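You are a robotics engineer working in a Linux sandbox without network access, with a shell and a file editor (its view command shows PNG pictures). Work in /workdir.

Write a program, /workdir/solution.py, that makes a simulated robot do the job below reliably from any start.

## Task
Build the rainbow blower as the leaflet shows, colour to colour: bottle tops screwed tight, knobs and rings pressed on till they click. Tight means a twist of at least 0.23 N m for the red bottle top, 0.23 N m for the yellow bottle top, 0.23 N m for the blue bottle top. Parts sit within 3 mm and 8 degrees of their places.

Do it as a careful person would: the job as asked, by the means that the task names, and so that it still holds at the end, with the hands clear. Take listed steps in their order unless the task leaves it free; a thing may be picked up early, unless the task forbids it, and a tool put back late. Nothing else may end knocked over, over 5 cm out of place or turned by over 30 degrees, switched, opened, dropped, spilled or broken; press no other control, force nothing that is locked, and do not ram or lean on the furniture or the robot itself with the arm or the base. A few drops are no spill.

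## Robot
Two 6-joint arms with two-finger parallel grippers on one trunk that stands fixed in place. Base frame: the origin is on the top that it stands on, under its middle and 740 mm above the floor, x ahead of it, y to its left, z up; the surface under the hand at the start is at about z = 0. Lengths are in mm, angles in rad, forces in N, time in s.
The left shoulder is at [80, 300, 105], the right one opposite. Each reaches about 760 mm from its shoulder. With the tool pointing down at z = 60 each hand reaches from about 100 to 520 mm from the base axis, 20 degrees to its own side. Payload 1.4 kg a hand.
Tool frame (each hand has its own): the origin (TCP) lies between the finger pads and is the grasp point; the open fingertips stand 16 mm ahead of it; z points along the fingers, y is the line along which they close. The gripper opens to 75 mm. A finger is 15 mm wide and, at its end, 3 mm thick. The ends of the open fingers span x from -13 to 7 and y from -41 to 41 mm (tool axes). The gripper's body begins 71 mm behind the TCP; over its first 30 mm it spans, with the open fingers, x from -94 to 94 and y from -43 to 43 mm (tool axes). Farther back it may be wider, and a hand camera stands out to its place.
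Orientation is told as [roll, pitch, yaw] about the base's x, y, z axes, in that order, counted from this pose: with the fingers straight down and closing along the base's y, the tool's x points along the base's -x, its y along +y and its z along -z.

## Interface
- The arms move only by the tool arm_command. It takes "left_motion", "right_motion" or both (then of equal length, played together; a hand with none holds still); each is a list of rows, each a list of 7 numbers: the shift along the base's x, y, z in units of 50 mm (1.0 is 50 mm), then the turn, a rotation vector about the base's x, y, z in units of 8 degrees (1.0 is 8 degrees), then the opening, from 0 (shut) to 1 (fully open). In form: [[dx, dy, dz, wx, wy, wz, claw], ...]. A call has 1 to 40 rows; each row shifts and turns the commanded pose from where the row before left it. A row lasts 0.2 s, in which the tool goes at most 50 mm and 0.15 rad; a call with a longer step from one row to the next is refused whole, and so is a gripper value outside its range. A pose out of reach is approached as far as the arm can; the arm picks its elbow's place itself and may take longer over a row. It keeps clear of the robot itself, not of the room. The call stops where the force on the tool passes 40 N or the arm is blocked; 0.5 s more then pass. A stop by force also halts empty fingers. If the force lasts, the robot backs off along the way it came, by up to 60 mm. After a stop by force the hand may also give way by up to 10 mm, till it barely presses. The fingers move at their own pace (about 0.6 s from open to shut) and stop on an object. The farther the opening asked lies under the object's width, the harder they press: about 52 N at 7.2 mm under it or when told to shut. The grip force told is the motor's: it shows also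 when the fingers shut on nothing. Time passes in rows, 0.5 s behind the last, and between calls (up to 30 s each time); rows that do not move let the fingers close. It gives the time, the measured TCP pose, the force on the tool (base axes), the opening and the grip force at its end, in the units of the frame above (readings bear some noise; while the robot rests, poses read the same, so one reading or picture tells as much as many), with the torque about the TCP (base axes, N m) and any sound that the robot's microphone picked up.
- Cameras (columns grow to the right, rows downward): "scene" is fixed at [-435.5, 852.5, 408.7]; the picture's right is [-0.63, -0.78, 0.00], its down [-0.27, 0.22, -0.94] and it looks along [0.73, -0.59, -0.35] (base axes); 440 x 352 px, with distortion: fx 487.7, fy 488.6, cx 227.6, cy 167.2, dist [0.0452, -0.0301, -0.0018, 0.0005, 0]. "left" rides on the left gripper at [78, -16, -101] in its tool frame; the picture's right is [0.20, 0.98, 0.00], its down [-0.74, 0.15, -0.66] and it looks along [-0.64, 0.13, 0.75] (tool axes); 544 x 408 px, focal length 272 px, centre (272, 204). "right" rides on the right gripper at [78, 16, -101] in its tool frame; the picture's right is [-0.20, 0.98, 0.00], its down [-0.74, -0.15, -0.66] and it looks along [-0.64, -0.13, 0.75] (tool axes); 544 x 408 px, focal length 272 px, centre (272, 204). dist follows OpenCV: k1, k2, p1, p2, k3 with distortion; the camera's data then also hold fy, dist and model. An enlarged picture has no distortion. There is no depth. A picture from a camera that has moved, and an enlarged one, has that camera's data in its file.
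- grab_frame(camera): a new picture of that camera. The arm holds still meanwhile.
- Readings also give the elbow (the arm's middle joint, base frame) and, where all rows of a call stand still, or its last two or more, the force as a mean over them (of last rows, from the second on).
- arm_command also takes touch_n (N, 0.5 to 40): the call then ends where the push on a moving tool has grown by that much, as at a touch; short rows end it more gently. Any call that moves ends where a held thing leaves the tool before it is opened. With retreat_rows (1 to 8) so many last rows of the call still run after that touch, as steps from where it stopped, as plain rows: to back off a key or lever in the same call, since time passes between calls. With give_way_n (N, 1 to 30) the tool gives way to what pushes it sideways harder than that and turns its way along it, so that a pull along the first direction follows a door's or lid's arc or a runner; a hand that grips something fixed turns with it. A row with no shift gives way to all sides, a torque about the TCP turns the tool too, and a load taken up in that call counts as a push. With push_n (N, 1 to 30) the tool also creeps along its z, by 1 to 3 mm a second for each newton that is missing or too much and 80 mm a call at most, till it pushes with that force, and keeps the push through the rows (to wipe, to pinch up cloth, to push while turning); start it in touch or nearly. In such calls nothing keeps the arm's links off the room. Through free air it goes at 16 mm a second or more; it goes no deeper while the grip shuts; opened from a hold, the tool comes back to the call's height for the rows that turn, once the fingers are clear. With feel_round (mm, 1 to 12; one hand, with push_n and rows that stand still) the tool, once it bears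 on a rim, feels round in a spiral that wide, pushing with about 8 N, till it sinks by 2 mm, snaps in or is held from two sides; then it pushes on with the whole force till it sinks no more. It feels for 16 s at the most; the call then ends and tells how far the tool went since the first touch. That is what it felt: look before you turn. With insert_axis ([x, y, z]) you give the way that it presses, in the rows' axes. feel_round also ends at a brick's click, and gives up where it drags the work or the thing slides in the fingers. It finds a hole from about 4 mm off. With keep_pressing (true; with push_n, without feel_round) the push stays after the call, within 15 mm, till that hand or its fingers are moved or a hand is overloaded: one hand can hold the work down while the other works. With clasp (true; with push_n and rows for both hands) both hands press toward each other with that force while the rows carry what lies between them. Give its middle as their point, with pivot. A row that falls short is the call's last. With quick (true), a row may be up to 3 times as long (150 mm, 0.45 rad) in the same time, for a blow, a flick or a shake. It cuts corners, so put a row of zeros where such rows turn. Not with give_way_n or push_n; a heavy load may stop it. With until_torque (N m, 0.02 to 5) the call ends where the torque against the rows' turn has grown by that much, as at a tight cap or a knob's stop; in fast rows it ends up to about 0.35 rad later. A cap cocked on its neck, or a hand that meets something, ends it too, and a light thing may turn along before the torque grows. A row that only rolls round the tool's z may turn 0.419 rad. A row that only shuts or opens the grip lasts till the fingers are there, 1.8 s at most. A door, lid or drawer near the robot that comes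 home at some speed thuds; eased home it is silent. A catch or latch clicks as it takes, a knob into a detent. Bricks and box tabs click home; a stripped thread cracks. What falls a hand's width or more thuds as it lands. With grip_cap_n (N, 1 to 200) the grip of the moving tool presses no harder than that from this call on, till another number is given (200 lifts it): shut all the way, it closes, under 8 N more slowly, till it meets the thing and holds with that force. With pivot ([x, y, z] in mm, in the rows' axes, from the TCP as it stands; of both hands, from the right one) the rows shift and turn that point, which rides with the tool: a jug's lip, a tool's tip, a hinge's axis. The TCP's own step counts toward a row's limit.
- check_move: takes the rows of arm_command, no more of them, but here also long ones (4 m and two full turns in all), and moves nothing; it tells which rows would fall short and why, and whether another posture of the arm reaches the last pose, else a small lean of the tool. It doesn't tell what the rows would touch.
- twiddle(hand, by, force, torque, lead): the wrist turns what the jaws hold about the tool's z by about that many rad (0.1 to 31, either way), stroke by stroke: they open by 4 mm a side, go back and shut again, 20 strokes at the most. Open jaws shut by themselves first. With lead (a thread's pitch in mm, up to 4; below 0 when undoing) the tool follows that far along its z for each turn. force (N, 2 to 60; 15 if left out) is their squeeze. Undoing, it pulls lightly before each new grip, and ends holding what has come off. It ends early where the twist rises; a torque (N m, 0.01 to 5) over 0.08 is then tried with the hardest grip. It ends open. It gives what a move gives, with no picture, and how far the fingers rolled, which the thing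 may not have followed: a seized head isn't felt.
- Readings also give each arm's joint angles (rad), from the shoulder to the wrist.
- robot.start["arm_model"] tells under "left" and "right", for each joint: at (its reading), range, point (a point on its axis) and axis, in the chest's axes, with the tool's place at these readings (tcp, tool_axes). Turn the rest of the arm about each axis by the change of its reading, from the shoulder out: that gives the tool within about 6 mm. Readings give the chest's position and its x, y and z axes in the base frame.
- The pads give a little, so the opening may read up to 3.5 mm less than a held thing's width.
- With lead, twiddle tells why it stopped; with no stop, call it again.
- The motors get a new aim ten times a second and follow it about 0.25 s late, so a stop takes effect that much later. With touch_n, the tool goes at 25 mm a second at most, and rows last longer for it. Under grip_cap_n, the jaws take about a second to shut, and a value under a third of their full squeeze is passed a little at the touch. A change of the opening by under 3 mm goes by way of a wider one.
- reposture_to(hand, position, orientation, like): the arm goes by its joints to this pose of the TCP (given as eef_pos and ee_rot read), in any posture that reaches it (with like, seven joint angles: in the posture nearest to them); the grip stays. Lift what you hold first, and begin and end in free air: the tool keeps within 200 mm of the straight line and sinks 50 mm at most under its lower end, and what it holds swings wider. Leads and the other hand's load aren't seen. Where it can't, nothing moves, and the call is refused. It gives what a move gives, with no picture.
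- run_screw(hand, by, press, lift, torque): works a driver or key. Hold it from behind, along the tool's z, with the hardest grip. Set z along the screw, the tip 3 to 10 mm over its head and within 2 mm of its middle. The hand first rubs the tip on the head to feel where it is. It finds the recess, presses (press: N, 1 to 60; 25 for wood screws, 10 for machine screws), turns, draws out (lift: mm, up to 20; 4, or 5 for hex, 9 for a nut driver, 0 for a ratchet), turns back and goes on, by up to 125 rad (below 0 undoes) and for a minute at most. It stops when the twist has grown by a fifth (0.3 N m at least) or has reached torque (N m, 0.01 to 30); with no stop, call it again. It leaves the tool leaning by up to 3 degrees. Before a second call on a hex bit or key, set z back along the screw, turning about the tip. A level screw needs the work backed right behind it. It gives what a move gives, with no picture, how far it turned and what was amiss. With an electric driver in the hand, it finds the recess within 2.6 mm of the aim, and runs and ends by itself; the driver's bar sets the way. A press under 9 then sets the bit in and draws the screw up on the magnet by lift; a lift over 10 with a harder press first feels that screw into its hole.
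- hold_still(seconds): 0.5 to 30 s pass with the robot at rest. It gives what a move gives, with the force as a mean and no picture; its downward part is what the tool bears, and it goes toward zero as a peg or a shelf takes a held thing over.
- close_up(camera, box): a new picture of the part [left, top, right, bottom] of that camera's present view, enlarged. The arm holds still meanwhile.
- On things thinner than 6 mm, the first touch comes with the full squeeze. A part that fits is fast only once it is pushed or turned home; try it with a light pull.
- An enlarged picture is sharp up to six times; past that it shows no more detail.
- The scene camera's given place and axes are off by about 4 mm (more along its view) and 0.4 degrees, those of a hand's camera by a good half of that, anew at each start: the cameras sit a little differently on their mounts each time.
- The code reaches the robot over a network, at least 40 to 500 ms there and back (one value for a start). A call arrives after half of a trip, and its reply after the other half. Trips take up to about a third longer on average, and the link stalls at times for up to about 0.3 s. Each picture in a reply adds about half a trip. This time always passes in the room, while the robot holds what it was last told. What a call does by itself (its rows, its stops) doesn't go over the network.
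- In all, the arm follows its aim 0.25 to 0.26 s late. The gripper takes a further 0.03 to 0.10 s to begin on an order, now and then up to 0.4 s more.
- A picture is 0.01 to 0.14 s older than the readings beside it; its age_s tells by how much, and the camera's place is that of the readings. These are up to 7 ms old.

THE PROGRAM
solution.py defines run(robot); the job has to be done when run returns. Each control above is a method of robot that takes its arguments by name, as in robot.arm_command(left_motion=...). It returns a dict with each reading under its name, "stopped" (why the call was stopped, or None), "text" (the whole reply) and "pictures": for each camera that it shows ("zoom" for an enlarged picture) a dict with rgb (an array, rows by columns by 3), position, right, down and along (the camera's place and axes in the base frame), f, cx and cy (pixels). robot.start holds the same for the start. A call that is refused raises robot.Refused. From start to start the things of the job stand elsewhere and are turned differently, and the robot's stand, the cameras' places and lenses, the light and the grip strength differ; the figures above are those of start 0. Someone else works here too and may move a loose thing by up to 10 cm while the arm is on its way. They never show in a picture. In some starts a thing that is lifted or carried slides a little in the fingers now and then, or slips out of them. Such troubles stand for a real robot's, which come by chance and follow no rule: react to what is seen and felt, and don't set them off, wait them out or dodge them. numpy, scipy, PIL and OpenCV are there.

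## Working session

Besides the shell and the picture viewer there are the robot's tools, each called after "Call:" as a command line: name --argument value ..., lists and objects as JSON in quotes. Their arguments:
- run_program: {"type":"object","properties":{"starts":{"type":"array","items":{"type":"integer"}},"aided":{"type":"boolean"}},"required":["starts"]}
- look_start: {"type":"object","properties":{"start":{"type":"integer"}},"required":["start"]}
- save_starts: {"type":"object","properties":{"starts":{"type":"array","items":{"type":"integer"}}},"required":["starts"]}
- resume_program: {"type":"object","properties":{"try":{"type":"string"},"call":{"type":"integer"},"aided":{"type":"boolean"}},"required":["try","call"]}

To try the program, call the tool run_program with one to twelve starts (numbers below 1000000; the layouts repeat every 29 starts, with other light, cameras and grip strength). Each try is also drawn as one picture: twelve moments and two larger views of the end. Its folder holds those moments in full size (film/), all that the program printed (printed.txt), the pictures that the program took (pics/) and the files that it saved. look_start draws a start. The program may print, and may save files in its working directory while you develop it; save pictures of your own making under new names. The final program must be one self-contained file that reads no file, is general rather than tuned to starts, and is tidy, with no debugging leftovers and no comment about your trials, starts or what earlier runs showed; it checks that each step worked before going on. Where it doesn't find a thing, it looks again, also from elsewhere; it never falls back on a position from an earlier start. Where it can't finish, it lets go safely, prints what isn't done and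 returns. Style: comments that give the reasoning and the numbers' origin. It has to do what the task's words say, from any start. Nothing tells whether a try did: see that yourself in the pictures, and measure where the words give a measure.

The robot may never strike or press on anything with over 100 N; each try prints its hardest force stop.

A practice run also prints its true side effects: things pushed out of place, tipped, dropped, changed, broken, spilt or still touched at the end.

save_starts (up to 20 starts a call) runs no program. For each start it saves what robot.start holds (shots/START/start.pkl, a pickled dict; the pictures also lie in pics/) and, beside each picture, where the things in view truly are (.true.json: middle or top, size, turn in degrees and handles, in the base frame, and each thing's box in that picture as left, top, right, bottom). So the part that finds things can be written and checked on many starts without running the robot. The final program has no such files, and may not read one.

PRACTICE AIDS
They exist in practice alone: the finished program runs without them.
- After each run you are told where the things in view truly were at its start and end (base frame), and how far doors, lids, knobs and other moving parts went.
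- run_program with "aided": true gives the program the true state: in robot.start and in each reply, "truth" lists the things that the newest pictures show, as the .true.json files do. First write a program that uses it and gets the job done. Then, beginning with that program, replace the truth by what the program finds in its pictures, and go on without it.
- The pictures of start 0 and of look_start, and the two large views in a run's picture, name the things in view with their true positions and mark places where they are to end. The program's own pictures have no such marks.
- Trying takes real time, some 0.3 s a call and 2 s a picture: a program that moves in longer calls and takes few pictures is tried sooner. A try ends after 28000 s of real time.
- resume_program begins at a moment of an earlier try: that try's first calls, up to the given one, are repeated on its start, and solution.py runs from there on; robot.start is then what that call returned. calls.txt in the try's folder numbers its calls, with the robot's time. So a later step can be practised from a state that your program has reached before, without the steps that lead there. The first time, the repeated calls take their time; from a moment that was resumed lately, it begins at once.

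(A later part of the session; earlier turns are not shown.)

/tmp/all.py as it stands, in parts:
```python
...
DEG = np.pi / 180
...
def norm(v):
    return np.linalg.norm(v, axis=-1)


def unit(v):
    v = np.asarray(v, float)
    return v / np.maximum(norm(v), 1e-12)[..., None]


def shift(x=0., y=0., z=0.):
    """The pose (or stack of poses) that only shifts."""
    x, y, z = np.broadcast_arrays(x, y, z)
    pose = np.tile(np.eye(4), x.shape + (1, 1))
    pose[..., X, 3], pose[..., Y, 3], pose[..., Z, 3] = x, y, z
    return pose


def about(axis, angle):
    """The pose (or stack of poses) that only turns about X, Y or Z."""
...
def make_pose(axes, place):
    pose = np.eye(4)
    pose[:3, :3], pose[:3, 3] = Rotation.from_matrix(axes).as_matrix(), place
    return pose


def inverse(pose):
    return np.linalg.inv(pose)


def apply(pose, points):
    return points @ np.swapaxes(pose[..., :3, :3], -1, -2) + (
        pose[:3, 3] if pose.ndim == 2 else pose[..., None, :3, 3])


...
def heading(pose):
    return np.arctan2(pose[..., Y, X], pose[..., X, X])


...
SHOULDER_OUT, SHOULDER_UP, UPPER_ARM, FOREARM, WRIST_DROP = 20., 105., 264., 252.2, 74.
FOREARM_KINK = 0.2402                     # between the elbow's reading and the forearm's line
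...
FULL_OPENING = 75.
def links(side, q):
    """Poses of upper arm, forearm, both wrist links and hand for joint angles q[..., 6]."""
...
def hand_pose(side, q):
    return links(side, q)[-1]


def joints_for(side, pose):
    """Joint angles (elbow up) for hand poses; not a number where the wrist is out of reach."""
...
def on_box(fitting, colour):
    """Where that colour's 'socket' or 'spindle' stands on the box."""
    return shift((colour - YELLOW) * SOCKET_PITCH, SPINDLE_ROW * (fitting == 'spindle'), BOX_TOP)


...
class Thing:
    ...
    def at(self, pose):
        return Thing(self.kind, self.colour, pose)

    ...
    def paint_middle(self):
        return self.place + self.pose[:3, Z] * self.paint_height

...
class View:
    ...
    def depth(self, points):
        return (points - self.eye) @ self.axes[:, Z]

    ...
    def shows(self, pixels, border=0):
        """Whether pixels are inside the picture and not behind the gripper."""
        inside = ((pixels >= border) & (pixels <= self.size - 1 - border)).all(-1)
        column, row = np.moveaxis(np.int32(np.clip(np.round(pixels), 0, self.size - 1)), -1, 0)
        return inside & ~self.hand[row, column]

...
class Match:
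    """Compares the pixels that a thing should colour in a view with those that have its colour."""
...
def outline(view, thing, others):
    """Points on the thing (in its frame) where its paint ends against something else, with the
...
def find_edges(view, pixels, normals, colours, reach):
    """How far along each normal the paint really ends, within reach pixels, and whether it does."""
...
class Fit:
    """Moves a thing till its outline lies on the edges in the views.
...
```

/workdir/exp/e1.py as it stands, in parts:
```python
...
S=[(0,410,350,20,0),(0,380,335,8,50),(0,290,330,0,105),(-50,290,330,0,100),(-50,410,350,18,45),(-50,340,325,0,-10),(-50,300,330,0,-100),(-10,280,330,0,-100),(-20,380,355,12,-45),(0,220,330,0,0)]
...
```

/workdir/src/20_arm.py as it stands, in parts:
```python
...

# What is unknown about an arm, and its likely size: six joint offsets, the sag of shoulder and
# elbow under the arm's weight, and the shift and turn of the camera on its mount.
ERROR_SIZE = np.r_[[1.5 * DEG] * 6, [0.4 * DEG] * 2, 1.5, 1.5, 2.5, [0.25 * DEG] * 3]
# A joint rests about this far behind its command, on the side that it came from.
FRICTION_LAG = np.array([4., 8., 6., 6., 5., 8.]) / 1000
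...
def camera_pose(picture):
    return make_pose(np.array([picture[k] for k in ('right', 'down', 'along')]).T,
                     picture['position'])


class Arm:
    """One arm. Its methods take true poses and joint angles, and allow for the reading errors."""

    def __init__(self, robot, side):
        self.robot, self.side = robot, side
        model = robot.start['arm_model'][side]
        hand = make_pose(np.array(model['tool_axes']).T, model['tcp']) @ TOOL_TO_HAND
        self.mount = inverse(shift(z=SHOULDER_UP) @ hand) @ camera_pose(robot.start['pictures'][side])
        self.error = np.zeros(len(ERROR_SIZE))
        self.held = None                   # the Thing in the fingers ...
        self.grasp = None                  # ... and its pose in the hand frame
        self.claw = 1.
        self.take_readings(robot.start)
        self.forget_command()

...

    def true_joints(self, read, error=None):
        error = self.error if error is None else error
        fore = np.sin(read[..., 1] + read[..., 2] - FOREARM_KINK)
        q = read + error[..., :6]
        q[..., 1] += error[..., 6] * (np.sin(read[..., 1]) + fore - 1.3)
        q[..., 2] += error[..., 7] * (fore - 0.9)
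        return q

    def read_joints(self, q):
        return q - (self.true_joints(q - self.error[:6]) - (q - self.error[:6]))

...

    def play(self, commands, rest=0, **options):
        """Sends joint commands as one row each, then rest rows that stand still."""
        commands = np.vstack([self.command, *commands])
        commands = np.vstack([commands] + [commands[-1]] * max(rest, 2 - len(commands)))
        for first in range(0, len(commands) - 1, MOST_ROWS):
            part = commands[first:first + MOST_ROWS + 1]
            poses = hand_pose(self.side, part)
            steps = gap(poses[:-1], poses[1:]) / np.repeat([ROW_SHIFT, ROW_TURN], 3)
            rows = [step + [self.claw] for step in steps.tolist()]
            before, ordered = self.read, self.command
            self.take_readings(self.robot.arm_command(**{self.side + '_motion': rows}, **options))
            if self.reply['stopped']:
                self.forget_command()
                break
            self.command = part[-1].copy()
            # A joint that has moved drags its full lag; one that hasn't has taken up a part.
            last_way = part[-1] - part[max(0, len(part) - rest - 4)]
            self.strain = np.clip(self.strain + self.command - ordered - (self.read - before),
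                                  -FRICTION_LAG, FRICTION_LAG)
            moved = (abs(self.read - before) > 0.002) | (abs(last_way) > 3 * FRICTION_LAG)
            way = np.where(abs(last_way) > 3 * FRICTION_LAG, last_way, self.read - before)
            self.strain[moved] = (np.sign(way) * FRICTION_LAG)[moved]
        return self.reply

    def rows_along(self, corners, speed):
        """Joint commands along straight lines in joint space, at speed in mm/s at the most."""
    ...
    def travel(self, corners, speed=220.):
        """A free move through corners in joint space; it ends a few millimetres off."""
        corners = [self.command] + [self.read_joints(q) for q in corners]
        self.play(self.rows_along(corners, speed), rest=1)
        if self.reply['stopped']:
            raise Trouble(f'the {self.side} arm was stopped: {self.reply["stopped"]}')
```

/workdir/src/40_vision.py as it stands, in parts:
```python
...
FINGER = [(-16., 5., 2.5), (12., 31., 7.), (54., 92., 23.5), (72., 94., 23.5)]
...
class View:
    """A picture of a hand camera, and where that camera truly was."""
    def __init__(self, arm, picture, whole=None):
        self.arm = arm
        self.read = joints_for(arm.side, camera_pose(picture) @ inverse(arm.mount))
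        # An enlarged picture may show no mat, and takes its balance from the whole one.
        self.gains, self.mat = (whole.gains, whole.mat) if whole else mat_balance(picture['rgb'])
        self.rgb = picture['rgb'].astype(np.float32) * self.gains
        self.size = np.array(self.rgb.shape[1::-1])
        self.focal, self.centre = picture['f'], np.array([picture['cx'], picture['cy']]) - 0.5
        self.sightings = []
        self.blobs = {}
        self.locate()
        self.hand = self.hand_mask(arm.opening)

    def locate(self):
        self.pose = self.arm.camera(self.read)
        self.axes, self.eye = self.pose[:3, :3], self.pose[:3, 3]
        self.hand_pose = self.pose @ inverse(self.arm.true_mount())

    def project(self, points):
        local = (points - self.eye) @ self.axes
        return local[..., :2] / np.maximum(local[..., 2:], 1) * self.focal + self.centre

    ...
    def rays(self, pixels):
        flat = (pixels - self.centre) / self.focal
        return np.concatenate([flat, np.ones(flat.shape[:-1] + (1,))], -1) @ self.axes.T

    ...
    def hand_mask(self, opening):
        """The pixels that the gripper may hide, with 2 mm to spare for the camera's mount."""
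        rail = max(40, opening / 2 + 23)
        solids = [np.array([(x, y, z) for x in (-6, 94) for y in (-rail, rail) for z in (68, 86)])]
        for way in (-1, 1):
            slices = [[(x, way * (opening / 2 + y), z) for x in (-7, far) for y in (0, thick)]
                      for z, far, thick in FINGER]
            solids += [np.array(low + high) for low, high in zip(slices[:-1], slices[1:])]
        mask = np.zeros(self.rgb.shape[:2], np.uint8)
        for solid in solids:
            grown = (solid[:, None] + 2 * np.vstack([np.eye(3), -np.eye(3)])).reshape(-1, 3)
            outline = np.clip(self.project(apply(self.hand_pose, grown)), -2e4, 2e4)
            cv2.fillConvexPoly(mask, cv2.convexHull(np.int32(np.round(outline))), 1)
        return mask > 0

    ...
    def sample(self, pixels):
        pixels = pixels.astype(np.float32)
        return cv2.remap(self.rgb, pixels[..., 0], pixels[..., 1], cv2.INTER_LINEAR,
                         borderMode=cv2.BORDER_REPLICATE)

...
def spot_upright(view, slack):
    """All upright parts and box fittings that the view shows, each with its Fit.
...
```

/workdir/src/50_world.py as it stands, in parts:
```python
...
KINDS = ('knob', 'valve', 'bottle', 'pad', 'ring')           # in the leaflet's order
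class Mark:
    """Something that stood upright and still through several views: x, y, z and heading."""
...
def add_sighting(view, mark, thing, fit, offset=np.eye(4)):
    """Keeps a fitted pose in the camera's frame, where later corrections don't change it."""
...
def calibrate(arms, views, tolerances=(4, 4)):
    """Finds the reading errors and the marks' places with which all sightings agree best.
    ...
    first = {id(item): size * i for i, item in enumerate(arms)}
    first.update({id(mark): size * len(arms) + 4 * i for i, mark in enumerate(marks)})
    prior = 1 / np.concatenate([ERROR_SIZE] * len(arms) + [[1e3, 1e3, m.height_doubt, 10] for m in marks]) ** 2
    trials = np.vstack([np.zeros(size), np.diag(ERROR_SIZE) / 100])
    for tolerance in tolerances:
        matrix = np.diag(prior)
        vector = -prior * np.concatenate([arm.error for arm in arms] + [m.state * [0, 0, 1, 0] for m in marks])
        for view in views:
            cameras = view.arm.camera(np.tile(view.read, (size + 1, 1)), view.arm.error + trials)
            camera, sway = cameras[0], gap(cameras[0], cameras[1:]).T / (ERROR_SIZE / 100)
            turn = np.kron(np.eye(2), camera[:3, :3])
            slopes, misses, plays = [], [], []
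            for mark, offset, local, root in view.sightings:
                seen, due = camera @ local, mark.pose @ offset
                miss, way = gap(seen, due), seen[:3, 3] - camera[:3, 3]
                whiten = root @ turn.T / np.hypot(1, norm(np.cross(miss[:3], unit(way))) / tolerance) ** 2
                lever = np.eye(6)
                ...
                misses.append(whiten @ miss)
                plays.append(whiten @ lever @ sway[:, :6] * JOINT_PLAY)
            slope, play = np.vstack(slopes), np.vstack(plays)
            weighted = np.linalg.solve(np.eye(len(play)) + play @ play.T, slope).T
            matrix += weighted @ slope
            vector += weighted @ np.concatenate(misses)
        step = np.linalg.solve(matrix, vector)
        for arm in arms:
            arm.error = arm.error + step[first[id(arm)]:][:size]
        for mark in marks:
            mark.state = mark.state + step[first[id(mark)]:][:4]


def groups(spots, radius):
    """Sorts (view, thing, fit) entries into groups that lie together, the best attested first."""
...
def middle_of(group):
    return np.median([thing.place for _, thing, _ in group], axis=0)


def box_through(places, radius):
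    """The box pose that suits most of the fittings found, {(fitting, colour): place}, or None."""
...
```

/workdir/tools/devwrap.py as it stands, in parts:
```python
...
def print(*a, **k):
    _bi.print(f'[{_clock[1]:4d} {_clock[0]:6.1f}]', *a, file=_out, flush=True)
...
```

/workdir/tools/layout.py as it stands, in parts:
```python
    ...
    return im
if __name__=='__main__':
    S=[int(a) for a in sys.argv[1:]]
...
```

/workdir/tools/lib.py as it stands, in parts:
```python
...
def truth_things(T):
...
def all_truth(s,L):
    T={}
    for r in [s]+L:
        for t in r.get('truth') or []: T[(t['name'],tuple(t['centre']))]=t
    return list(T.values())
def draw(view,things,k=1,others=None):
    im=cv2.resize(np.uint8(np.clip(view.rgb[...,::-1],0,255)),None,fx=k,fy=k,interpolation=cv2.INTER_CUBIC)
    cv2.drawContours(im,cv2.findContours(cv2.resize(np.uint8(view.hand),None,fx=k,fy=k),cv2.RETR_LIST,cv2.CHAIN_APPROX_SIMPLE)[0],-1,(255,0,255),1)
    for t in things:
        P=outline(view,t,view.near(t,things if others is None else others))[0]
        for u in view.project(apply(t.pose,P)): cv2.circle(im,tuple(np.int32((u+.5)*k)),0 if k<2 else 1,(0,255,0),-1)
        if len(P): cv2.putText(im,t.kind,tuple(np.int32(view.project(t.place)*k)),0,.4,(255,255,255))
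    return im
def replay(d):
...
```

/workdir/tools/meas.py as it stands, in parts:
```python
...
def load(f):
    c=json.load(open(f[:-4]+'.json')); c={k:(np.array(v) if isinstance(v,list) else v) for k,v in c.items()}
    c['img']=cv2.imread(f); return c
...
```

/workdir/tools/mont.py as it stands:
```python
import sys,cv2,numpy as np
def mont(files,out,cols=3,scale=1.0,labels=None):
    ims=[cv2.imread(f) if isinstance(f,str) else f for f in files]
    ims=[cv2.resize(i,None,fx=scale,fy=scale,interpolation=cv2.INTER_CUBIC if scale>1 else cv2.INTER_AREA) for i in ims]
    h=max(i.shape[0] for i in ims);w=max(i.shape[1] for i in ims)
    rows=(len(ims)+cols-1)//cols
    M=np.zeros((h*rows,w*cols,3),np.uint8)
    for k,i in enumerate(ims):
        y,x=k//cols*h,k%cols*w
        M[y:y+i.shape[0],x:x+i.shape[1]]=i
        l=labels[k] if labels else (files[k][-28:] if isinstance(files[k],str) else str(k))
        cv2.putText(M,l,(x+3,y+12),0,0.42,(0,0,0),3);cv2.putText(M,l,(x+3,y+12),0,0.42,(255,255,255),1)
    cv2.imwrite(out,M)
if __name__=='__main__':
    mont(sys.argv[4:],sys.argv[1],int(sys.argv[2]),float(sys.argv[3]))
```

```bash
cd /workdir; python3 - <<'E'
p='src/20_arm.py';s=open(p).read()
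a=s.index("# What is unknown about an arm");b=s.index("# A joint rests about")
s=s[:a]+'''# What is unknown about an arm, and its likely size: six joint offsets (most in the wrist), the sag
# of shoulder and elbow, the shift and tilt of the arm's frame, the shift and turn of the camera.
ERROR_SIZE = np.r_[np.array([0.5, 0.8, 0.8, 4, 2, 2, 0.5, 0.3]) * DEG, 2, 2, 3, 0.3 * DEG, 1 * DEG,
                   0.4, 0.4, 0.4, [0.25 * DEG] * 3]
HOME = np.array([0., 0.45, 1.3, 1.39, 0., 0.])    # joints near which the TCP's place reads true
'''+s[b:]
a=s.index("    def true_joints");b=s.index("    def play(")
s=s[:a]+'''    @staticmethod
    def true_joints(read, error):
        fore = np.sin(read[..., 1] + read[..., 2] - FOREARM_KINK)
        sag = np.stack([error[..., 6] * (np.sin(read[..., 1]) + fore - 1.4),
                        error[..., 7] * (fore - 1)], -1)
        return read + error[..., :6] + sag @ np.eye(6)[1:3]

    def true_frame(self, error):
        """The pose that takes the arm's own frame to the base frame."""
        read = hand_pose(self.side, HOME)[:3, 3] + error[..., 8:11]
        true = hand_pose(self.side, self.true_joints(HOME, error))[..., :3, 3]
        return shift(*read.T) @ about(X, error[..., 11]) @ about(Y, error[..., 12]) @ shift(*-true.T)

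    def true_mount(self, error):
        return (shift(*error[..., 13:16].T) @ about(X, error[..., 16]) @ about(Y, error[..., 17])
                @ about(Z, error[..., 18]) @ self.mount)

    def set_error(self, error):
        self.error, self.frame = error, self.true_frame(error)

    def links_at(self, read):
        return [self.frame @ link for link in links(self.side, self.true_joints(read, self.error))]

    def pose_at(self, read):
        return self.links_at(read)[-1]

    def joints_at(self, pose):
        """What the joints read when the hand truly has that pose."""
        true = joints_for(self.side, inverse(self.frame) @ pose)
        near = true - self.error[:6]
        return near + true - self.true_joints(near, self.error)

    @property
    def pose(self):
        return self.pose_at(self.read)

    def camera(self, read, error):
        return (self.true_frame(error) @ hand_pose(self.side, self.true_joints(read, error))
                @ self.true_mount(error))

'''+s[b:]
s=s.replace("""        self.error = np.zeros(len(ERROR_SIZE))
""","""        self.set_error(np.zeros(len(ERROR_SIZE)))
""").replace('''"""One arm. Its methods take true poses and joint angles, and allow for the reading errors."""''','''"""One arm. Poses are true ones; joint angles are as the motors read them."""''')
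s=s.replace("""        corners = [self.command] + [self.read_joints(q) for q in corners]
        self.play(self.rows_along(corners, speed), rest=1)""","""        self.play(self.rows_along([self.command, *corners], speed), rest=1)""")
s=s.replace("""        self.mount = inverse(shift(z=SHOULDER_UP) @ hand) @ camera_pose(robot.start['pictures'][side])
""","""        camera = camera_pose(robot.start['pictures'][side])
        self.mount = self.told_mount = inverse(shift(z=SHOULDER_UP) @ hand) @ camera
""")
open(p,'w').write(s)
p='src/40_vision.py';s=open(p).read()
s=s.replace("@ inverse(arm.mount))","@ inverse(arm.told_mount))")
s=s.replace("""        self.blobs = {}
        self.locate()
        self.hand = self.hand_mask(arm.opening)

    def locate(self):
        self.pose = self.arm.camera(self.read)
        self.axes, self.eye = self.pose[:3, :3], self.pose[:3, 3]
        self.hand_pose = self.pose @ inverse(self.arm.true_mount())
""","""        self.opening = arm.opening
        self.locate()

    def locate(self):
        \"\"\"Places the view by what is now known of the arm's errors.\"\"\"
        self.pose = self.arm.camera(self.read, self.arm.error)
        self.axes, self.eye = self.pose[:3, :3], self.pose[:3, 3]
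        self.hand_pose = self.arm.pose_at(self.read)
        self.hand, self.blobs = self.hand_mask(self.opening), {}
""")
s=s.replace("with 2 mm to spare for the camera's mount.","with 1.2 mm to spare.").replace("solid[:, None] + 2 * np.vstack","solid[:, None] + 1.2 * np.vstack")
s+='''def find_mount(arm, views):
    """Corrects the camera's place on the gripper by where it sees the open fingertips.

    The fingers stay put from view to view, so they are dark where every view is dark."""
    view = views[0]
    across, along = np.meshgrid(np.arange(-22, 22, 0.25), np.arange(22, -26, -0.25))
    matrix, vector = np.zeros((3, 3)), np.zeros(3)
    for way in (-1, 1):
        tip = np.array([-6, way * (FULL_OPENING / 2 + 1), FINGER[0][0]])
        end, root = view.project(apply(view.hand_pose, np.array([tip, tip + [0, 2 * way, 20]])))
        up = unit(end - root)
        pixels = end + across[..., None] * [-up[1], up[0]] + along[..., None] * up
        levels = np.array([v.sample(pixels)[..., 1] / v.mat for v in views])
        level = levels.max(0)
        limit = (np.median(level[:20]) + np.percentile(level[-30:], 10)) / 2
        numbers = cv2.connectedComponents(np.uint8(level < limit))[1]
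        finger = numbers == np.bincount(numbers[-1], numbers[-1] > 0).argmax()
        row = np.argmax(finger.sum(1) >= 10)                  # 2.5 pixels: the tip's own width
        if not 4 < row < len(finger) - 20 or finger[row + 16].sum() > 70:
            return False
        ray = view.rays(pixels[row, int(np.flatnonzero(finger[row + 8]).mean())])
        ray = unit(ray @ view.hand_pose[:3, :3])
        square = np.eye(3) - np.outer(ray, ray)
        matrix += square
        vector += square @ tip
    arm.mount = make_pose(arm.mount[:3, :3], np.linalg.solve(matrix, vector))
    return True


'''
open(p,'w').write(s)
p='src/50_world.py';s=open(p).read()
s=s.replace("view.arm.camera(np.tile(view.read, (size + 1, 1)), view.arm.error + trials)","view.arm.camera(view.read, view.arm.error + trials)")
s=s.replace("arm.error = arm.error + step[first[id(arm)]:][:size]","arm.set_error(arm.error + step[first[id(arm)]:][:size])")
open(p,'w').write(s)
E
cat > /tmp/t.py <<'E'
exec(open('/workdir/tools/lib.py').read())
import time
def survey(A,V):
    for slack,radius,tol in ((40,60,(40,20,10,4)),(12,20,(8,4,3)),(6,12,(3,3))):
        spots={}
        for v in V:
            v.sightings=[]
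            for t,f in spot_upright(v,slack): spots.setdefault((t.kind,t.colour),[]).append((v,t,f))
        G={k:groups(s,radius)[:3 if k[0]=='valve' else 1] for k,s in spots.items()}
        box=Thing('box',None,box_through({k:middle_of(g[0]) for k,g in G.items() if k[0] not in KINDS},radius/2));box.mark=Mark(box)
        parts=[]
        for k,gs in G.items():
            for g in gs:
                if k[0] in KINDS:
                    p=Thing(*k,shift(*middle_of(g)));p.mark=Mark(p);p.n=len(g);parts.append(p)
                    for v,t,f in g: add_sighting(v,p.mark,t,f)
                else:
                    for v,t,f in g: add_sighting(v,box.mark,t.at(t.pose@about(Z,heading(box.pose)-heading(t.pose))),f,on_box(*k))
        calibrate(list(A.values()),V,tol)
        for v in V: v.locate()
    for p in parts+[box]: p.pose=p.mark.pose
    return box,parts
if __name__=='__main__':
  for st in sys.argv[1:]:
    s,L,A,V=replay('/workdir/runs/011_start'+st);t=time.time()
    for side,a in A.items():
        o=a.opening;a.opening=75;ok=find_mount(a,[View(a,s['pictures'][side])]);print(side,ok,a.mount[:3,3]-a.told_mount[:3,3],end=' ')
    if not ok or abs(a.mount-a.told_mount).max()>9: ERROR_SIZE[13:16]=3
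    else: ERROR_SIZE[13:16]=.4
    for v in V: v.locate()
    box,parts=survey(A,V);T=truth_things(all_truth(s,L))
    print('start',st,round(time.time()-t,1))
    for a in A.values(): print(a.side,np.r_[a.error[:8]/DEG,a.error[8:11],a.error[11:13]/DEG,a.error[13:16],a.error[16:]/DEG].round(1))
    o=[]
    for t in T:
        c=[p for p in parts+[box] if (p.kind,p.colour)==(t.kind,t.colour)]
        if not c: o.append(f'{t} MISSING');continue
        p=min(c,key=lambda p:norm(p.place-t.place));o.append(f"{t.kind[:3]}{t.colour}:{getattr(p,'n',0)} "+','.join(map(str,np.round(p.place-t.place).astype(int)[:2])))
    print('; '.join(o))
    pickle.dump(({k:(a.error,a.mount) for k,a in A.items()},[(p.kind,p.colour,p.pose) for p in parts+[box]]),open(f'/tmp/cal{st}.pkl','wb'))
E
cp /tmp/t.py exp/surv.py; python3 /tmp/t.py 0 2 4 7 8 & python3 /tmp/t.py 10 12 15 21 3 > /tmp/o2; wait; cat /tmp/o2
```

```text
left False [0. 0. 0.] right True [ 2.82 -1.68 -4.77] start 0 13.2
left [-0.4  0.1 -0.6  3.2  2.3 -0.1  0.1 -0.  -0.9  1.2  1.4 -0.1 -0.4  0.5  1.   0.1 -0.  -0.1  0.3]
right [-0.2  1.5  0.2 -2.6  2.3  1.6  0.1 -0.   0.9 -1.2  0.6 -0.2 -1.   0.6 -0.3  0.   0.  -0.2 -0.1]
boxNone:0 -1,0; val3:4 -4,1; pad0:6 0,-2; val3:1 -6,1; pad1:9 2,-1; val3:5 -3,3; pad2:5 1,3; kno0:3 -1,-2; red bottle top MISSING; rin0:4 -2,1; kno1:10 0,-1; bot1:1 -2,-1; rin1:2 -6,1; kno2:4 -2,-2; bot2:9 1,0; rin2:4 -2,5
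left True [-14.27   5.3   22.73] right True [-2.9  -0.04  0.9 ] start 2 13.8
left [  0.2   1.1   3.3  -0.9  -1.    1.6  -1.3   0.1  -0.4   4.1 -15.4   0.2  -0.4   6.1  -1.7  -0.5  -0.9  -1.3  -0.5]
right [-0.4  1.7  0.6 -2.7  1.9  0.5 -0.   0.   0.4 -4.1  2.4  0.1 -0.7 -0.7 -0.2  0.  -0.2  0.1  0. ]
boxNone:0 -1,5; val3:8 -3,7; pad0:6 -1,-4; val3:6 -5,3; pad1:3 -4,-2; pad2:8 1,-1; kno0:5 -6,0; bot0:4 3,4; rin0:1 -4,18; kno1:11 2,0; bot1:1 0,0; rin1:2 3,19; kno2:10 2,2; bot2:1 -3,10; val3:4 0,14; rin2:3 -4,10
left False [0. 0. 0.] right True [-5.79 -1.24  5.75] start 4 16.6
left [-0.   1.3 -0.2 -2.4 -0.2 -0.9  0.2 -0.  -0.5  1.2  1.6  0.1 -1.1 -1.5  0.9  0.   0.1  0.1  0.3]
right [-0.3  0.8 -0.8  2.6  0.4  0.7  0.2  0.   0.5 -1.2  0.8  0.1 -1.1  0.4  0.2  0.1 -0.1 -0.   0.1]
boxNone:0 0,-1; val3:7 -1,0; pad0:5 -1,-2; val3:3 0,1; pad1:8 -1,-2; val3:9 0,0; pad2:5 0,-3; kno0:6 -1,-2; red bottle top MISSING; rin0:6 0,1; kno1:5 -1,-2; yellow bottle top MISSING; rin1:4 -2,0; kno2:9 0,-2; bot2:7 1,0; rin2:5 -2,2
left True [ 1.48  0.78 -0.05] right True [-2.87  1.2   0.8 ] start 7 13.6
left [ 0.1  0.8  0.4  0.7  0.5 -2.8  0.1 -0.  -0.4  2.5  3.   0.1 -0.5 -0.1 -0.   0.   0.  -0.2 -0.1]
right [-0.4  0.7 -1.   4.5  1.5 -0.1 -0.  -0.1  0.4 -2.5  1.5 -0.1 -1.  -0.  -0.4  0.1  0.2 -0.2 -0.1]
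boxNone:0 0,-3; pad0:5 1,-5; val3:11 0,-1; pad1:4 1,-5; val3:8 1,0; pad2:3 2,-6; kno0:5 -1,-4; red bottle top MISSING; rin0:8 2,-1; kno1:4 0,-5; bot1:1 0,-4; kno2:1 -1,-4; bot2:2 -1,-3; rin2:10 2,-2; val3:5 -4,1; rin1:5 -1,-2
left True [-4.63 -0.49  0.38] right True [-1.28  0.95  0.55] start 8 16.0
left [ 0.3  0.6 -0.7 -3.  -1.   3.5  0.3 -0.   0.3  1.4  2.2  0.2 -0.6  0.2 -0.3  0.1  0.2  0.1 -0. ]
right [-0.1  0.6 -0.6  3.4 -0.7  0.4 -0.  -0.  -0.3 -1.4  1.6 -0.1 -0.9  0.3  0.5  0.1  0.2 -0.1  0.2]
boxNone:0 0,1; val3:3 0,3; pad0:4 -1,1; val3:3 -1,1; pad1:6 -1,0; val3:8 1,2; pad2:6 -2,-1; kno0:9 0,0; bot0:6 2,0; rin0:5 1,2; kno1:9 0,-1; yellow bottle top MISSING; rin1:4 0,2; kno2:5 -1,0; bot2:2 2,3; rin2:5 0,2
left True [ 0.41  1.92 -1.78] right False [0. 0. 0.] start 10 14.9
left [ 0.2  1.4  1.2 -3.1 -0.4 -1.7  0.1  0.  -0.3  2.5  3.5  0.2 -1.1 -0.5 -0.4 -0.4  0.1 -0.  -0.1]
right [-0.4  0.7 -1.1  7.8  1.5 -0.9  0.1 -0.   0.3 -2.5 -4.5  0.5 -1.  -1.4 -3.1  4.8 -0.1  0.1 -0. ]
boxNone:0 -1,-1; val3:6 2,0; pad0:5 0,-4; val3:4 -2,0; pad1:4 -1,-3; val3:7 0,2; pad2:6 0,-2; kno0:7 1,-2; bot0:4 2,-1; rin0:3 1,4; kno1:8 0,-2; yellow bottle top MISSING; rin1:8 2,1; kno2:4 -1,-2; bot2:8 3,0; rin2:6 1,1
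left True [-2.21 -0.44  4.31] right True [-3.84  0.36  2.13] start 12 14.5
left [ 0.1  1.9  0.   1.9 -0.5 -0.9 -0.  -0.   0.5  2.   2.9 -0.2 -1.3 -0.3 -0.   0.1  0.   0.  -0. ]
right [ 0.2  0.1 -2.2  7.9 -1.6  1.3 -0.  -0.1 -0.5 -2.   1.7 -0.2 -0.2  0.4 -0.2  0.4 -0.3 -0.1 -0. ]
boxNone:0 -1,-3; val3:4 -3,1; val3:8 2,-2; pad1:6 2,-5; val3:6 -1,-2; pad2:5 -1,-4; kno0:7 -1,-3; bot0:4 3,0; rin0:4 1,3; kno1:6 -1,-4; yellow bottle top MISSING; rin1:8 0,-1; kno2:10 1,-2; bot2:6 1,-5; rin2:6 0,0; pad0:4 -2,-4
left True [-2.35 -1.7   3.86] right True [ 1.2   0.08 -2.69] start 15 14.3
left [-0.5  0.3  0.2 -3.2  2.7 -1.2  0.2  0.  -0.4  1.3  2.8  0.1 -0.8  0.3 -0.4 -0.  -0.1  0.1 -0.1]
right [ 0.2  0.9 -0.2 -0.1 -0.4  3.8  0.2  0.   0.4 -1.3  1.2 -0.2 -1.2  0.9 -0.3  0.  -0.  -0.2 -0. ]
boxNone:0 0,-1; val3:5 -1,1; pad0:7 0,-2; val3:4 1,2; pad1:10 1,-1; val3:4 -2,0; pad2:4 -1,-2; red bottle top MISSING; rin0:4 0,2; kno1:5 -1,-1; bot1:2 0,0; rin1:2 -5,4; kno2:6 0,-1; bot2:3 0,1; rin2:6 -2,2; kno0:5 0,-2
left True [-1.06 -0.56  2.13] right True [-2.21 -0.95  2.91] start 21 15.0
left [-0.5  1.  -0.8  3.1  1.3  0.9  0.1 -0.   0.1  2.6  2.7  0.2 -0.9  0.3 -0.2  0.2  0.   0.1 -0.1]
right [ 0.6  1.4 -0.6  3.9 -2.7 -1.  -0.1 -0.  -0.1 -2.6  2.6 -0.2 -1.3  0.3  0.7  0.2 -0.1  0.   0.2]
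boxNone:0 -1,1; val3:7 -1,3; pad0:9 1,-1; val3:5 1,3; pad1:6 0,-2; val3:3 0,3; pad2:5 -1,0; kno0:7 -1,0; red bottle top MISSING; rin0:5 1,4; kno1:9 2,1; yellow bottle top MISSING; rin1:6 0,2; kno2:3 -2,-1; bot2:7 2,1; rin2:4 -1,3
left True [ 2.88 -0.61 -4.58] right True [ 0.25  1.11 -0.44] start 3 16.5
left [-0.3  1.2  0.5 -2.6  1.6  2.2  0.2 -0.  -0.3  2.3  3.   0.1 -0.6 -0.6 -0.8  0.  -0.1 -0.  -0.2]
right [ 0.1  0.1 -1.5  4.3 -0.5  1.  -0.1 -0.   0.3 -2.3  2.2 -0.2 -0.4  1.  -0.3  0.2 -0.1 -0.  -0. ]
boxNone:0 1,-2; val3:9 2,0; pad0:6 0,-4; val3:6 -1,0; pad1:6 1,-4; val3:7 -1,1; pad2:4 0,-5; red bottle top MISSING; rin0:8 1,0; kno1:3 3,-5; bot1:1 2,-3; rin1:5 -1,-1; kno2:4 1,-5; bot2:5 1,-2; rin2:6 1,2; kno0:2 -2,-5
```

```bash
cd /workdir; cat > exp/truecal.py <<'E'
exec(open('/workdir/tools/lib.py').read())
from scipy.optimize import least_squares
for st in sys.argv[1:]:
    s,L,A,V=replay('/workdir/runs/011_start'+st);T=truth_things(all_truth(s,L))
    cal=pickle.load(open(f'/tmp/cal{st}.pkl','rb'))[0]
    box=[t for t in T if t.kind=='box'][0]
    T+=[Thing(k,c,box.pose@on_box(k,c)) for k in('socket','spindle') for c in range(3)]
    out={}
    for side,a in A.items():
        a.mount=cal[side][1];a.set_error(cal[side][0]);obs=[]
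        for v in V:
            if v.arm is not a: continue
            v.locate()
            for t,f in spot_upright(v,10):
                c=[p for p in T if (p.kind,p.colour)==(t.kind,t.colour) and norm(p.place-t.place)<30]
                if c and f.support>.7 and t.kind!='bottle': obs.append((v.read,apply(inverse(v.pose),t.paint_middle[None])[0],min(c,key=lambda p:norm(p.place-t.place)).paint_middle))
        Q,C,W=map(np.array,zip(*obs));S=ERROR_SIZE.copy()
        if (a.mount==a.told_mount).all() or abs(a.mount-a.told_mount).max()>9: S[13:16]=3;a.mount=a.told_mount
        def res(x):
            d=apply(inverse(a.camera(Q,x)),W[:,None])[:,0]
            return np.r_[((unit(d)-unit(C))*norm(d)[:,None]).ravel()/.5,x/S]
        r=least_squares(res,np.zeros(19),loss='soft_l1',x_scale=S);x=r.x
        print(st,side[0],'rms %.2f'%(np.sqrt((r.fun[:3*len(Q)]**2).mean()*1.5)*.5),np.r_[x[:8]/DEG,x[8:11],x[11:13]/DEG,x[13:16],x[16:]/DEG].round(1))
        out[side]=(x,a.mount)
    pickle.dump(out,open(f'/tmp/true{st}.pkl','wb'))
E
python3 exp/truecal.py 0 4 7 8 & python3 exp/truecal.py 10 12 15 21 3 > /tmp/o2; wait; cat /tmp/o2
cat > exp/dims.py <<'E'
exec(open('/workdir/tools/lib.py').read())
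acc={};ims={}
for st in (0,4,7,8,12,15,21,3):
    s,L,A,V=replay(f'/workdir/runs/011_start{st}');T=truth_things(all_truth(s,L))
    for k,(e,m) in pickle.load(open(f'/tmp/true{st}.pkl','rb')).items(): A[k].mount=m;A[k].set_error(e)
    box=[t for t in T if t.kind=='box'][0];T.remove(box)
    T+=[Thing(k,c,box.pose@on_box(k,c)) for k in('socket','spindle') for c in range(3)]
    for v in V:
        v.locate()
        for t0 in T:
            if getattr(t0,'t',{}).get('tilt') or norm(t0.place-v.eye)>380 or v.depth(t0.place)<50 or not v.shows(v.project(t0.paint_middle),30): continue
            t=t0.at(t0.pose);f=Fit([v],t,[],[2,2,.01,1e-4,1e-4,1e-4]);m=Match(v,t)
            if t.kind=='bottle' or len(ims.get(t.kind,[]))<0:
                u=v.project(t.paint_middle).astype(int);im=draw(v,[t],3);c=cv2.getRectSubPix(im,(330,330),(float(u[0]*3),float(u[1]*3)));cv2.putText(c,'%.2f %.2f %.2f'%(f.support,m.score,m.shown),(5,320),0,.6,(255,255,255));ims.setdefault(t.kind,[]).append(c)
            if f.support<.4 or m.shown<.9: continue
            P,N,Cc=outline(v,t,[]);W=apply(t.pose,P);px=v.project(W);off,ok=find_edges(v,px,N,Cc,3)
            # response of the edge to radius and height
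            rad=unit(P*[1,1,0]);dr=((v.project(apply(t.pose,P+rad*.1))-px)*N).sum(1)*10;dz=((v.project(W+[0,0,.1])-px)*N).sum(1)*10
            for p,o,k,a,b in zip(P,off,ok,dr,dz):
                z=p[2] if np.isclose(t.tubes[:,4:6],p[2]).any() else -1
                if k: acc.setdefault((t.kind,round(norm(p[:2]),2),round(z,1)),[]).append((o,a,b))
for k in sorted(acc):
    d=np.array(acc[k])
    if len(d)<60: continue
    w=np.ones(len(d))
    for _ in range(5):
        x=np.linalg.solve((d[:,1:]*w[:,None]).T@d[:,1:]+np.eye(2)*.5,(d[:,1:]*w[:,None]).T@d[:,0]);r=d[:,0]-d[:,1:]@x;w=1/(1+(r/.5)**2)
    print(k,len(d),'px %.2f'%np.median(d[:,0]),'dr,dz',x,'sd %.2f'%(np.median(abs(r))*1.48))
mont(ims['bottle'][:24],'/workdir/view/a.png',6,.95,labels=['']*24)
E
python3 exp/dims.py | sed 's/np.float64//g'
```

```text
0 l rms 0.55 [-0.8  0.2 -0.1  3.   2.3  0.2  0.3 -0.   0.3  0.7 -5.  -0.3 -0.7  1.9  1.2  4.9  0.   0.   0. ]
0 r rms 0.48 [-0.2  1.3 -0.7 -1.2  2.2  1.3  0.4 -0.1  0.8  2.1 -1.8  0.  -1.1  2.  -0.2  0.  -0.1  0.  -0.1]
4 l rms 0.38 [-0.1  0.7 -0.2 -1.9 -0.2 -0.5  0.4 -0.1  0.5 -0.3 -2.4  0.2 -0.9 -1.   1.6  2.5  0.1  0.   0. ]
4 r rms 0.51 [-0.4  0.9 -1.2  3.1  0.4  0.7  0.4 -0.1  0.5  0.3 -0.5  0.2 -1.4  1.2  0.5  0.2 -0.3 -0.   0.1]
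7 l rms 0.48 [ 0.   0.2 -0.2  2.1  0.6 -2.7  0.8 -0.1  0.  -0.1 -1.  -0.2 -0.7  1.5 -0.   0.1  0.1 -0.2 -0. ]
7 r rms 0.60 [-0.5  0.8 -2.2  5.8  1.5 -0.   0.2 -0.1  1.   0.8 -0.2 -0.1 -1.   1.2 -0.4  0.2  0.2 -0.2 -0.1]
8 l rms 0.47 [ 0.2  0.5 -1.1 -2.3 -0.9  3.6  0.4 -0.1  0.1 -0.9  0.5  0.1 -0.6  1.2 -0.1  0.1  0.2  0.1  0. ]
8 r rms 0.57 [ 0.1  0.3 -1.4  4.4 -0.7  0.3  0.3 -0.1  0.7 -0.2 -0.2 -0.1 -0.7  1.4  1.3  0.2 -0.  -0.2  0.1]
10 l rms 0.49 [ 0.1  0.6 -0.1 -1.1 -0.3 -1.5  0.5 -0.1 -0.1 -0.8  0.2  0.2 -0.9  0.7  0.1  0.1  0.1 -0.1  0. ]
10 r rms 0.87 [-0.2  1.1 -1.3  8.1  1.5 -0.9  0.2 -0.1  0.7 -0.7 -6.5  0.8 -1.4 -0.4 -2.9  6.  -0.2  0.2 -0. ]
12 l rms 0.41 [ 0.5  0.5 -0.9  3.7 -0.7 -1.1  0.6 -0.2 -1.   0.7  0.4  0.1 -1.1  0.9  0.2  0.1  0.  -0.2  0. ]
12 r rms 0.64 [ 0.3  0.5 -3.6  9.2 -1.5  1.3 -0.  -0.1  0.9  1.5  0.2 -0.1 -0.3  1.5 -0.2  0.3 -0.4 -0.1 -0.1]
15 l rms 0.43 [-0.8  0.3 -0.3 -2.4  2.8 -1.1  0.6 -0.1  0.5  0.1  0.  -0.2 -1.   1.1 -0.2  0.  -0.1  0.1 -0.1]
15 r rms 0.54 [ 0.2  0.5 -0.9  0.9 -0.4  3.7  0.4 -0.1 -0.2  1.2  0.1 -0.3 -1.   1.8 -0.4  0.1 -0.  -0.2 -0.1]
21 l rms 0.52 [-0.6  0.7 -1.6  4.3  1.3  0.9  0.4 -0.1  0.9  0.  -0.6  0.  -0.6  1.3 -0.6  0.2  0.1  0.  -0.1]
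21 r rms 0.59 [ 0.4  0.6 -2.   5.8 -2.5 -0.8  0.2 -0.1 -0.4 -1.4  0.6 -0.3 -1.   2.   0.8  0.3 -0.1  0.   0.1]
3 l rms 0.45 [-0.5  0.3 -0.5 -0.8  1.6  2.1  0.6 -0.1  0.1 -0.1  0.4  0.2 -0.5  0.5 -0.7  0.1 -0.1 -0.1 -0.1]
3 r rms 0.55 [ 0.   0.3 -2.1  5.  -0.4  1.   0.2 -0.1 -0.2  0.7  0.  -0.2 -0.7  2.2 -0.4  0.3 -0.1 -0.  -0.1]
('bottle', (12.3), (12.6)) 115 px -1.76 dr,dz [0.42 1.95] sd 1.39
('bottle', (12.3), (16.0)) 110 px -0.24 dr,dz [-0.17 -0.63] sd 0.48
('bottle', (14.15), (12.6)) 143 px 0.23 dr,dz [-0.1  -0.55] sd 0.31
('bottle', (26.0), (54.5)) 1407 px -0.26 dr,dz [0.25 0.48] sd 0.36
('bottle', (26.0), (72.0)) 1568 px -0.28 dr,dz [ 0.18 -0.36] sd 0.32
('bottle', (26.5), -1) 147 px 0.07 dr,dz [0.07 0.  ] sd 0.44
('bottle', (26.5), (54.5)) 1688 px -0.43 dr,dz [-0.17  0.53] sd 0.33
('bottle', (26.5), (72.0)) 1608 px -0.31 dr,dz [-0.22 -0.38] sd 0.31
('knob', (11.0), (20.0)) 672 px -0.26 dr,dz [ 0.6  -1.51] sd 0.18
('knob', (11.8), -1) 295 px -0.42 dr,dz [-0.37  0.  ] sd 0.24
('knob', (11.8), (0.0)) 1009 px -0.86 dr,dz [-0.68  0.75] sd 0.34
('knob', (11.8), (15.0)) 308 px -0.02 dr,dz [0.03 0.94] sd 0.19
('knob', (12.0), -1) 294 px -0.21 dr,dz [-0.16 -0.  ] sd 0.16
('knob', (12.0), (15.0)) 399 px -0.17 dr,dz [-0.11  1.14] sd 0.22
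('knob', (12.0), (18.5)) 1131 px -0.29 dr,dz [-0.13 -0.43] sd 0.17
('pad', (26.0), -1) 264 px 0.13 dr,dz [0.12 0.  ] sd 0.16
('pad', (26.0), (6.0)) 1653 px -0.39 dr,dz [0.06 1.53] sd 0.26
('pad', (26.0), (11.0)) 1976 px -0.19 dr,dz [ 0.16 -0.89] sd 0.18
('ring', (23.0), (19.0)) 543 px 0.50 dr,dz [-0.4   0.13] sd 0.26
('ring', (23.0), (21.0)) 1171 px -0.01 dr,dz [-0.3  -0.84] sd 0.21
('ring', (27.0), (0.0)) 985 px -0.08 dr,dz [-0.22  0.47] sd 0.26
('ring', (30.25), -1) 245 px -0.56 dr,dz [-0.46 -0.  ] sd 0.43
('ring', (30.25), (0.0)) 1493 px -1.10 dr,dz [-0.91  0.57] sd 0.29
('ring', (30.25), (19.0)) 1386 px -0.13 dr,dz [-0.15  0.34] sd 0.14
('ring', (30.25), (21.0)) 1998 px -0.65 dr,dz [-0.24 -1.04] sd 0.16
('socket', (14.2), (0.0)) 1394 px 0.16 dr,dz [-0.18  0.03] sd 0.20
('socket', (14.2), (13.5)) 1188 px -0.17 dr,dz [-0.29 -0.94] sd 0.22
('socket', (18.28), -1) 456 px 0.00 dr,dz [ 0. -0.] sd 0.28
('socket', (18.28), (0.0)) 2208 px -0.15 dr,dz [-0.16 -0.03] sd 0.22
('socket', (18.28), (13.5)) 2540 px 0.07 dr,dz [ 0.09 -0.09] sd 0.18
('spindle', (13.42), (0.2)) 2479 px 0.41 dr,dz [-0.32 -0.07] sd 0.26
('spindle', (17.03), (0.2)) 3234 px 0.21 dr,dz [ 0.16 -0.02] sd 0.20
('valve', (5.2), (28.0)) 402 px 0.15 dr,dz [ 0.83 -0.86] sd 0.15
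('valve', (7.0), (26.0)) 1016 px -0.10 dr,dz [-0.07 -0.14] sd 0.27
('valve', (13.5), (2.5)) 1265 px -0.24 dr,dz [-0.28 -0.31] sd 0.31
```

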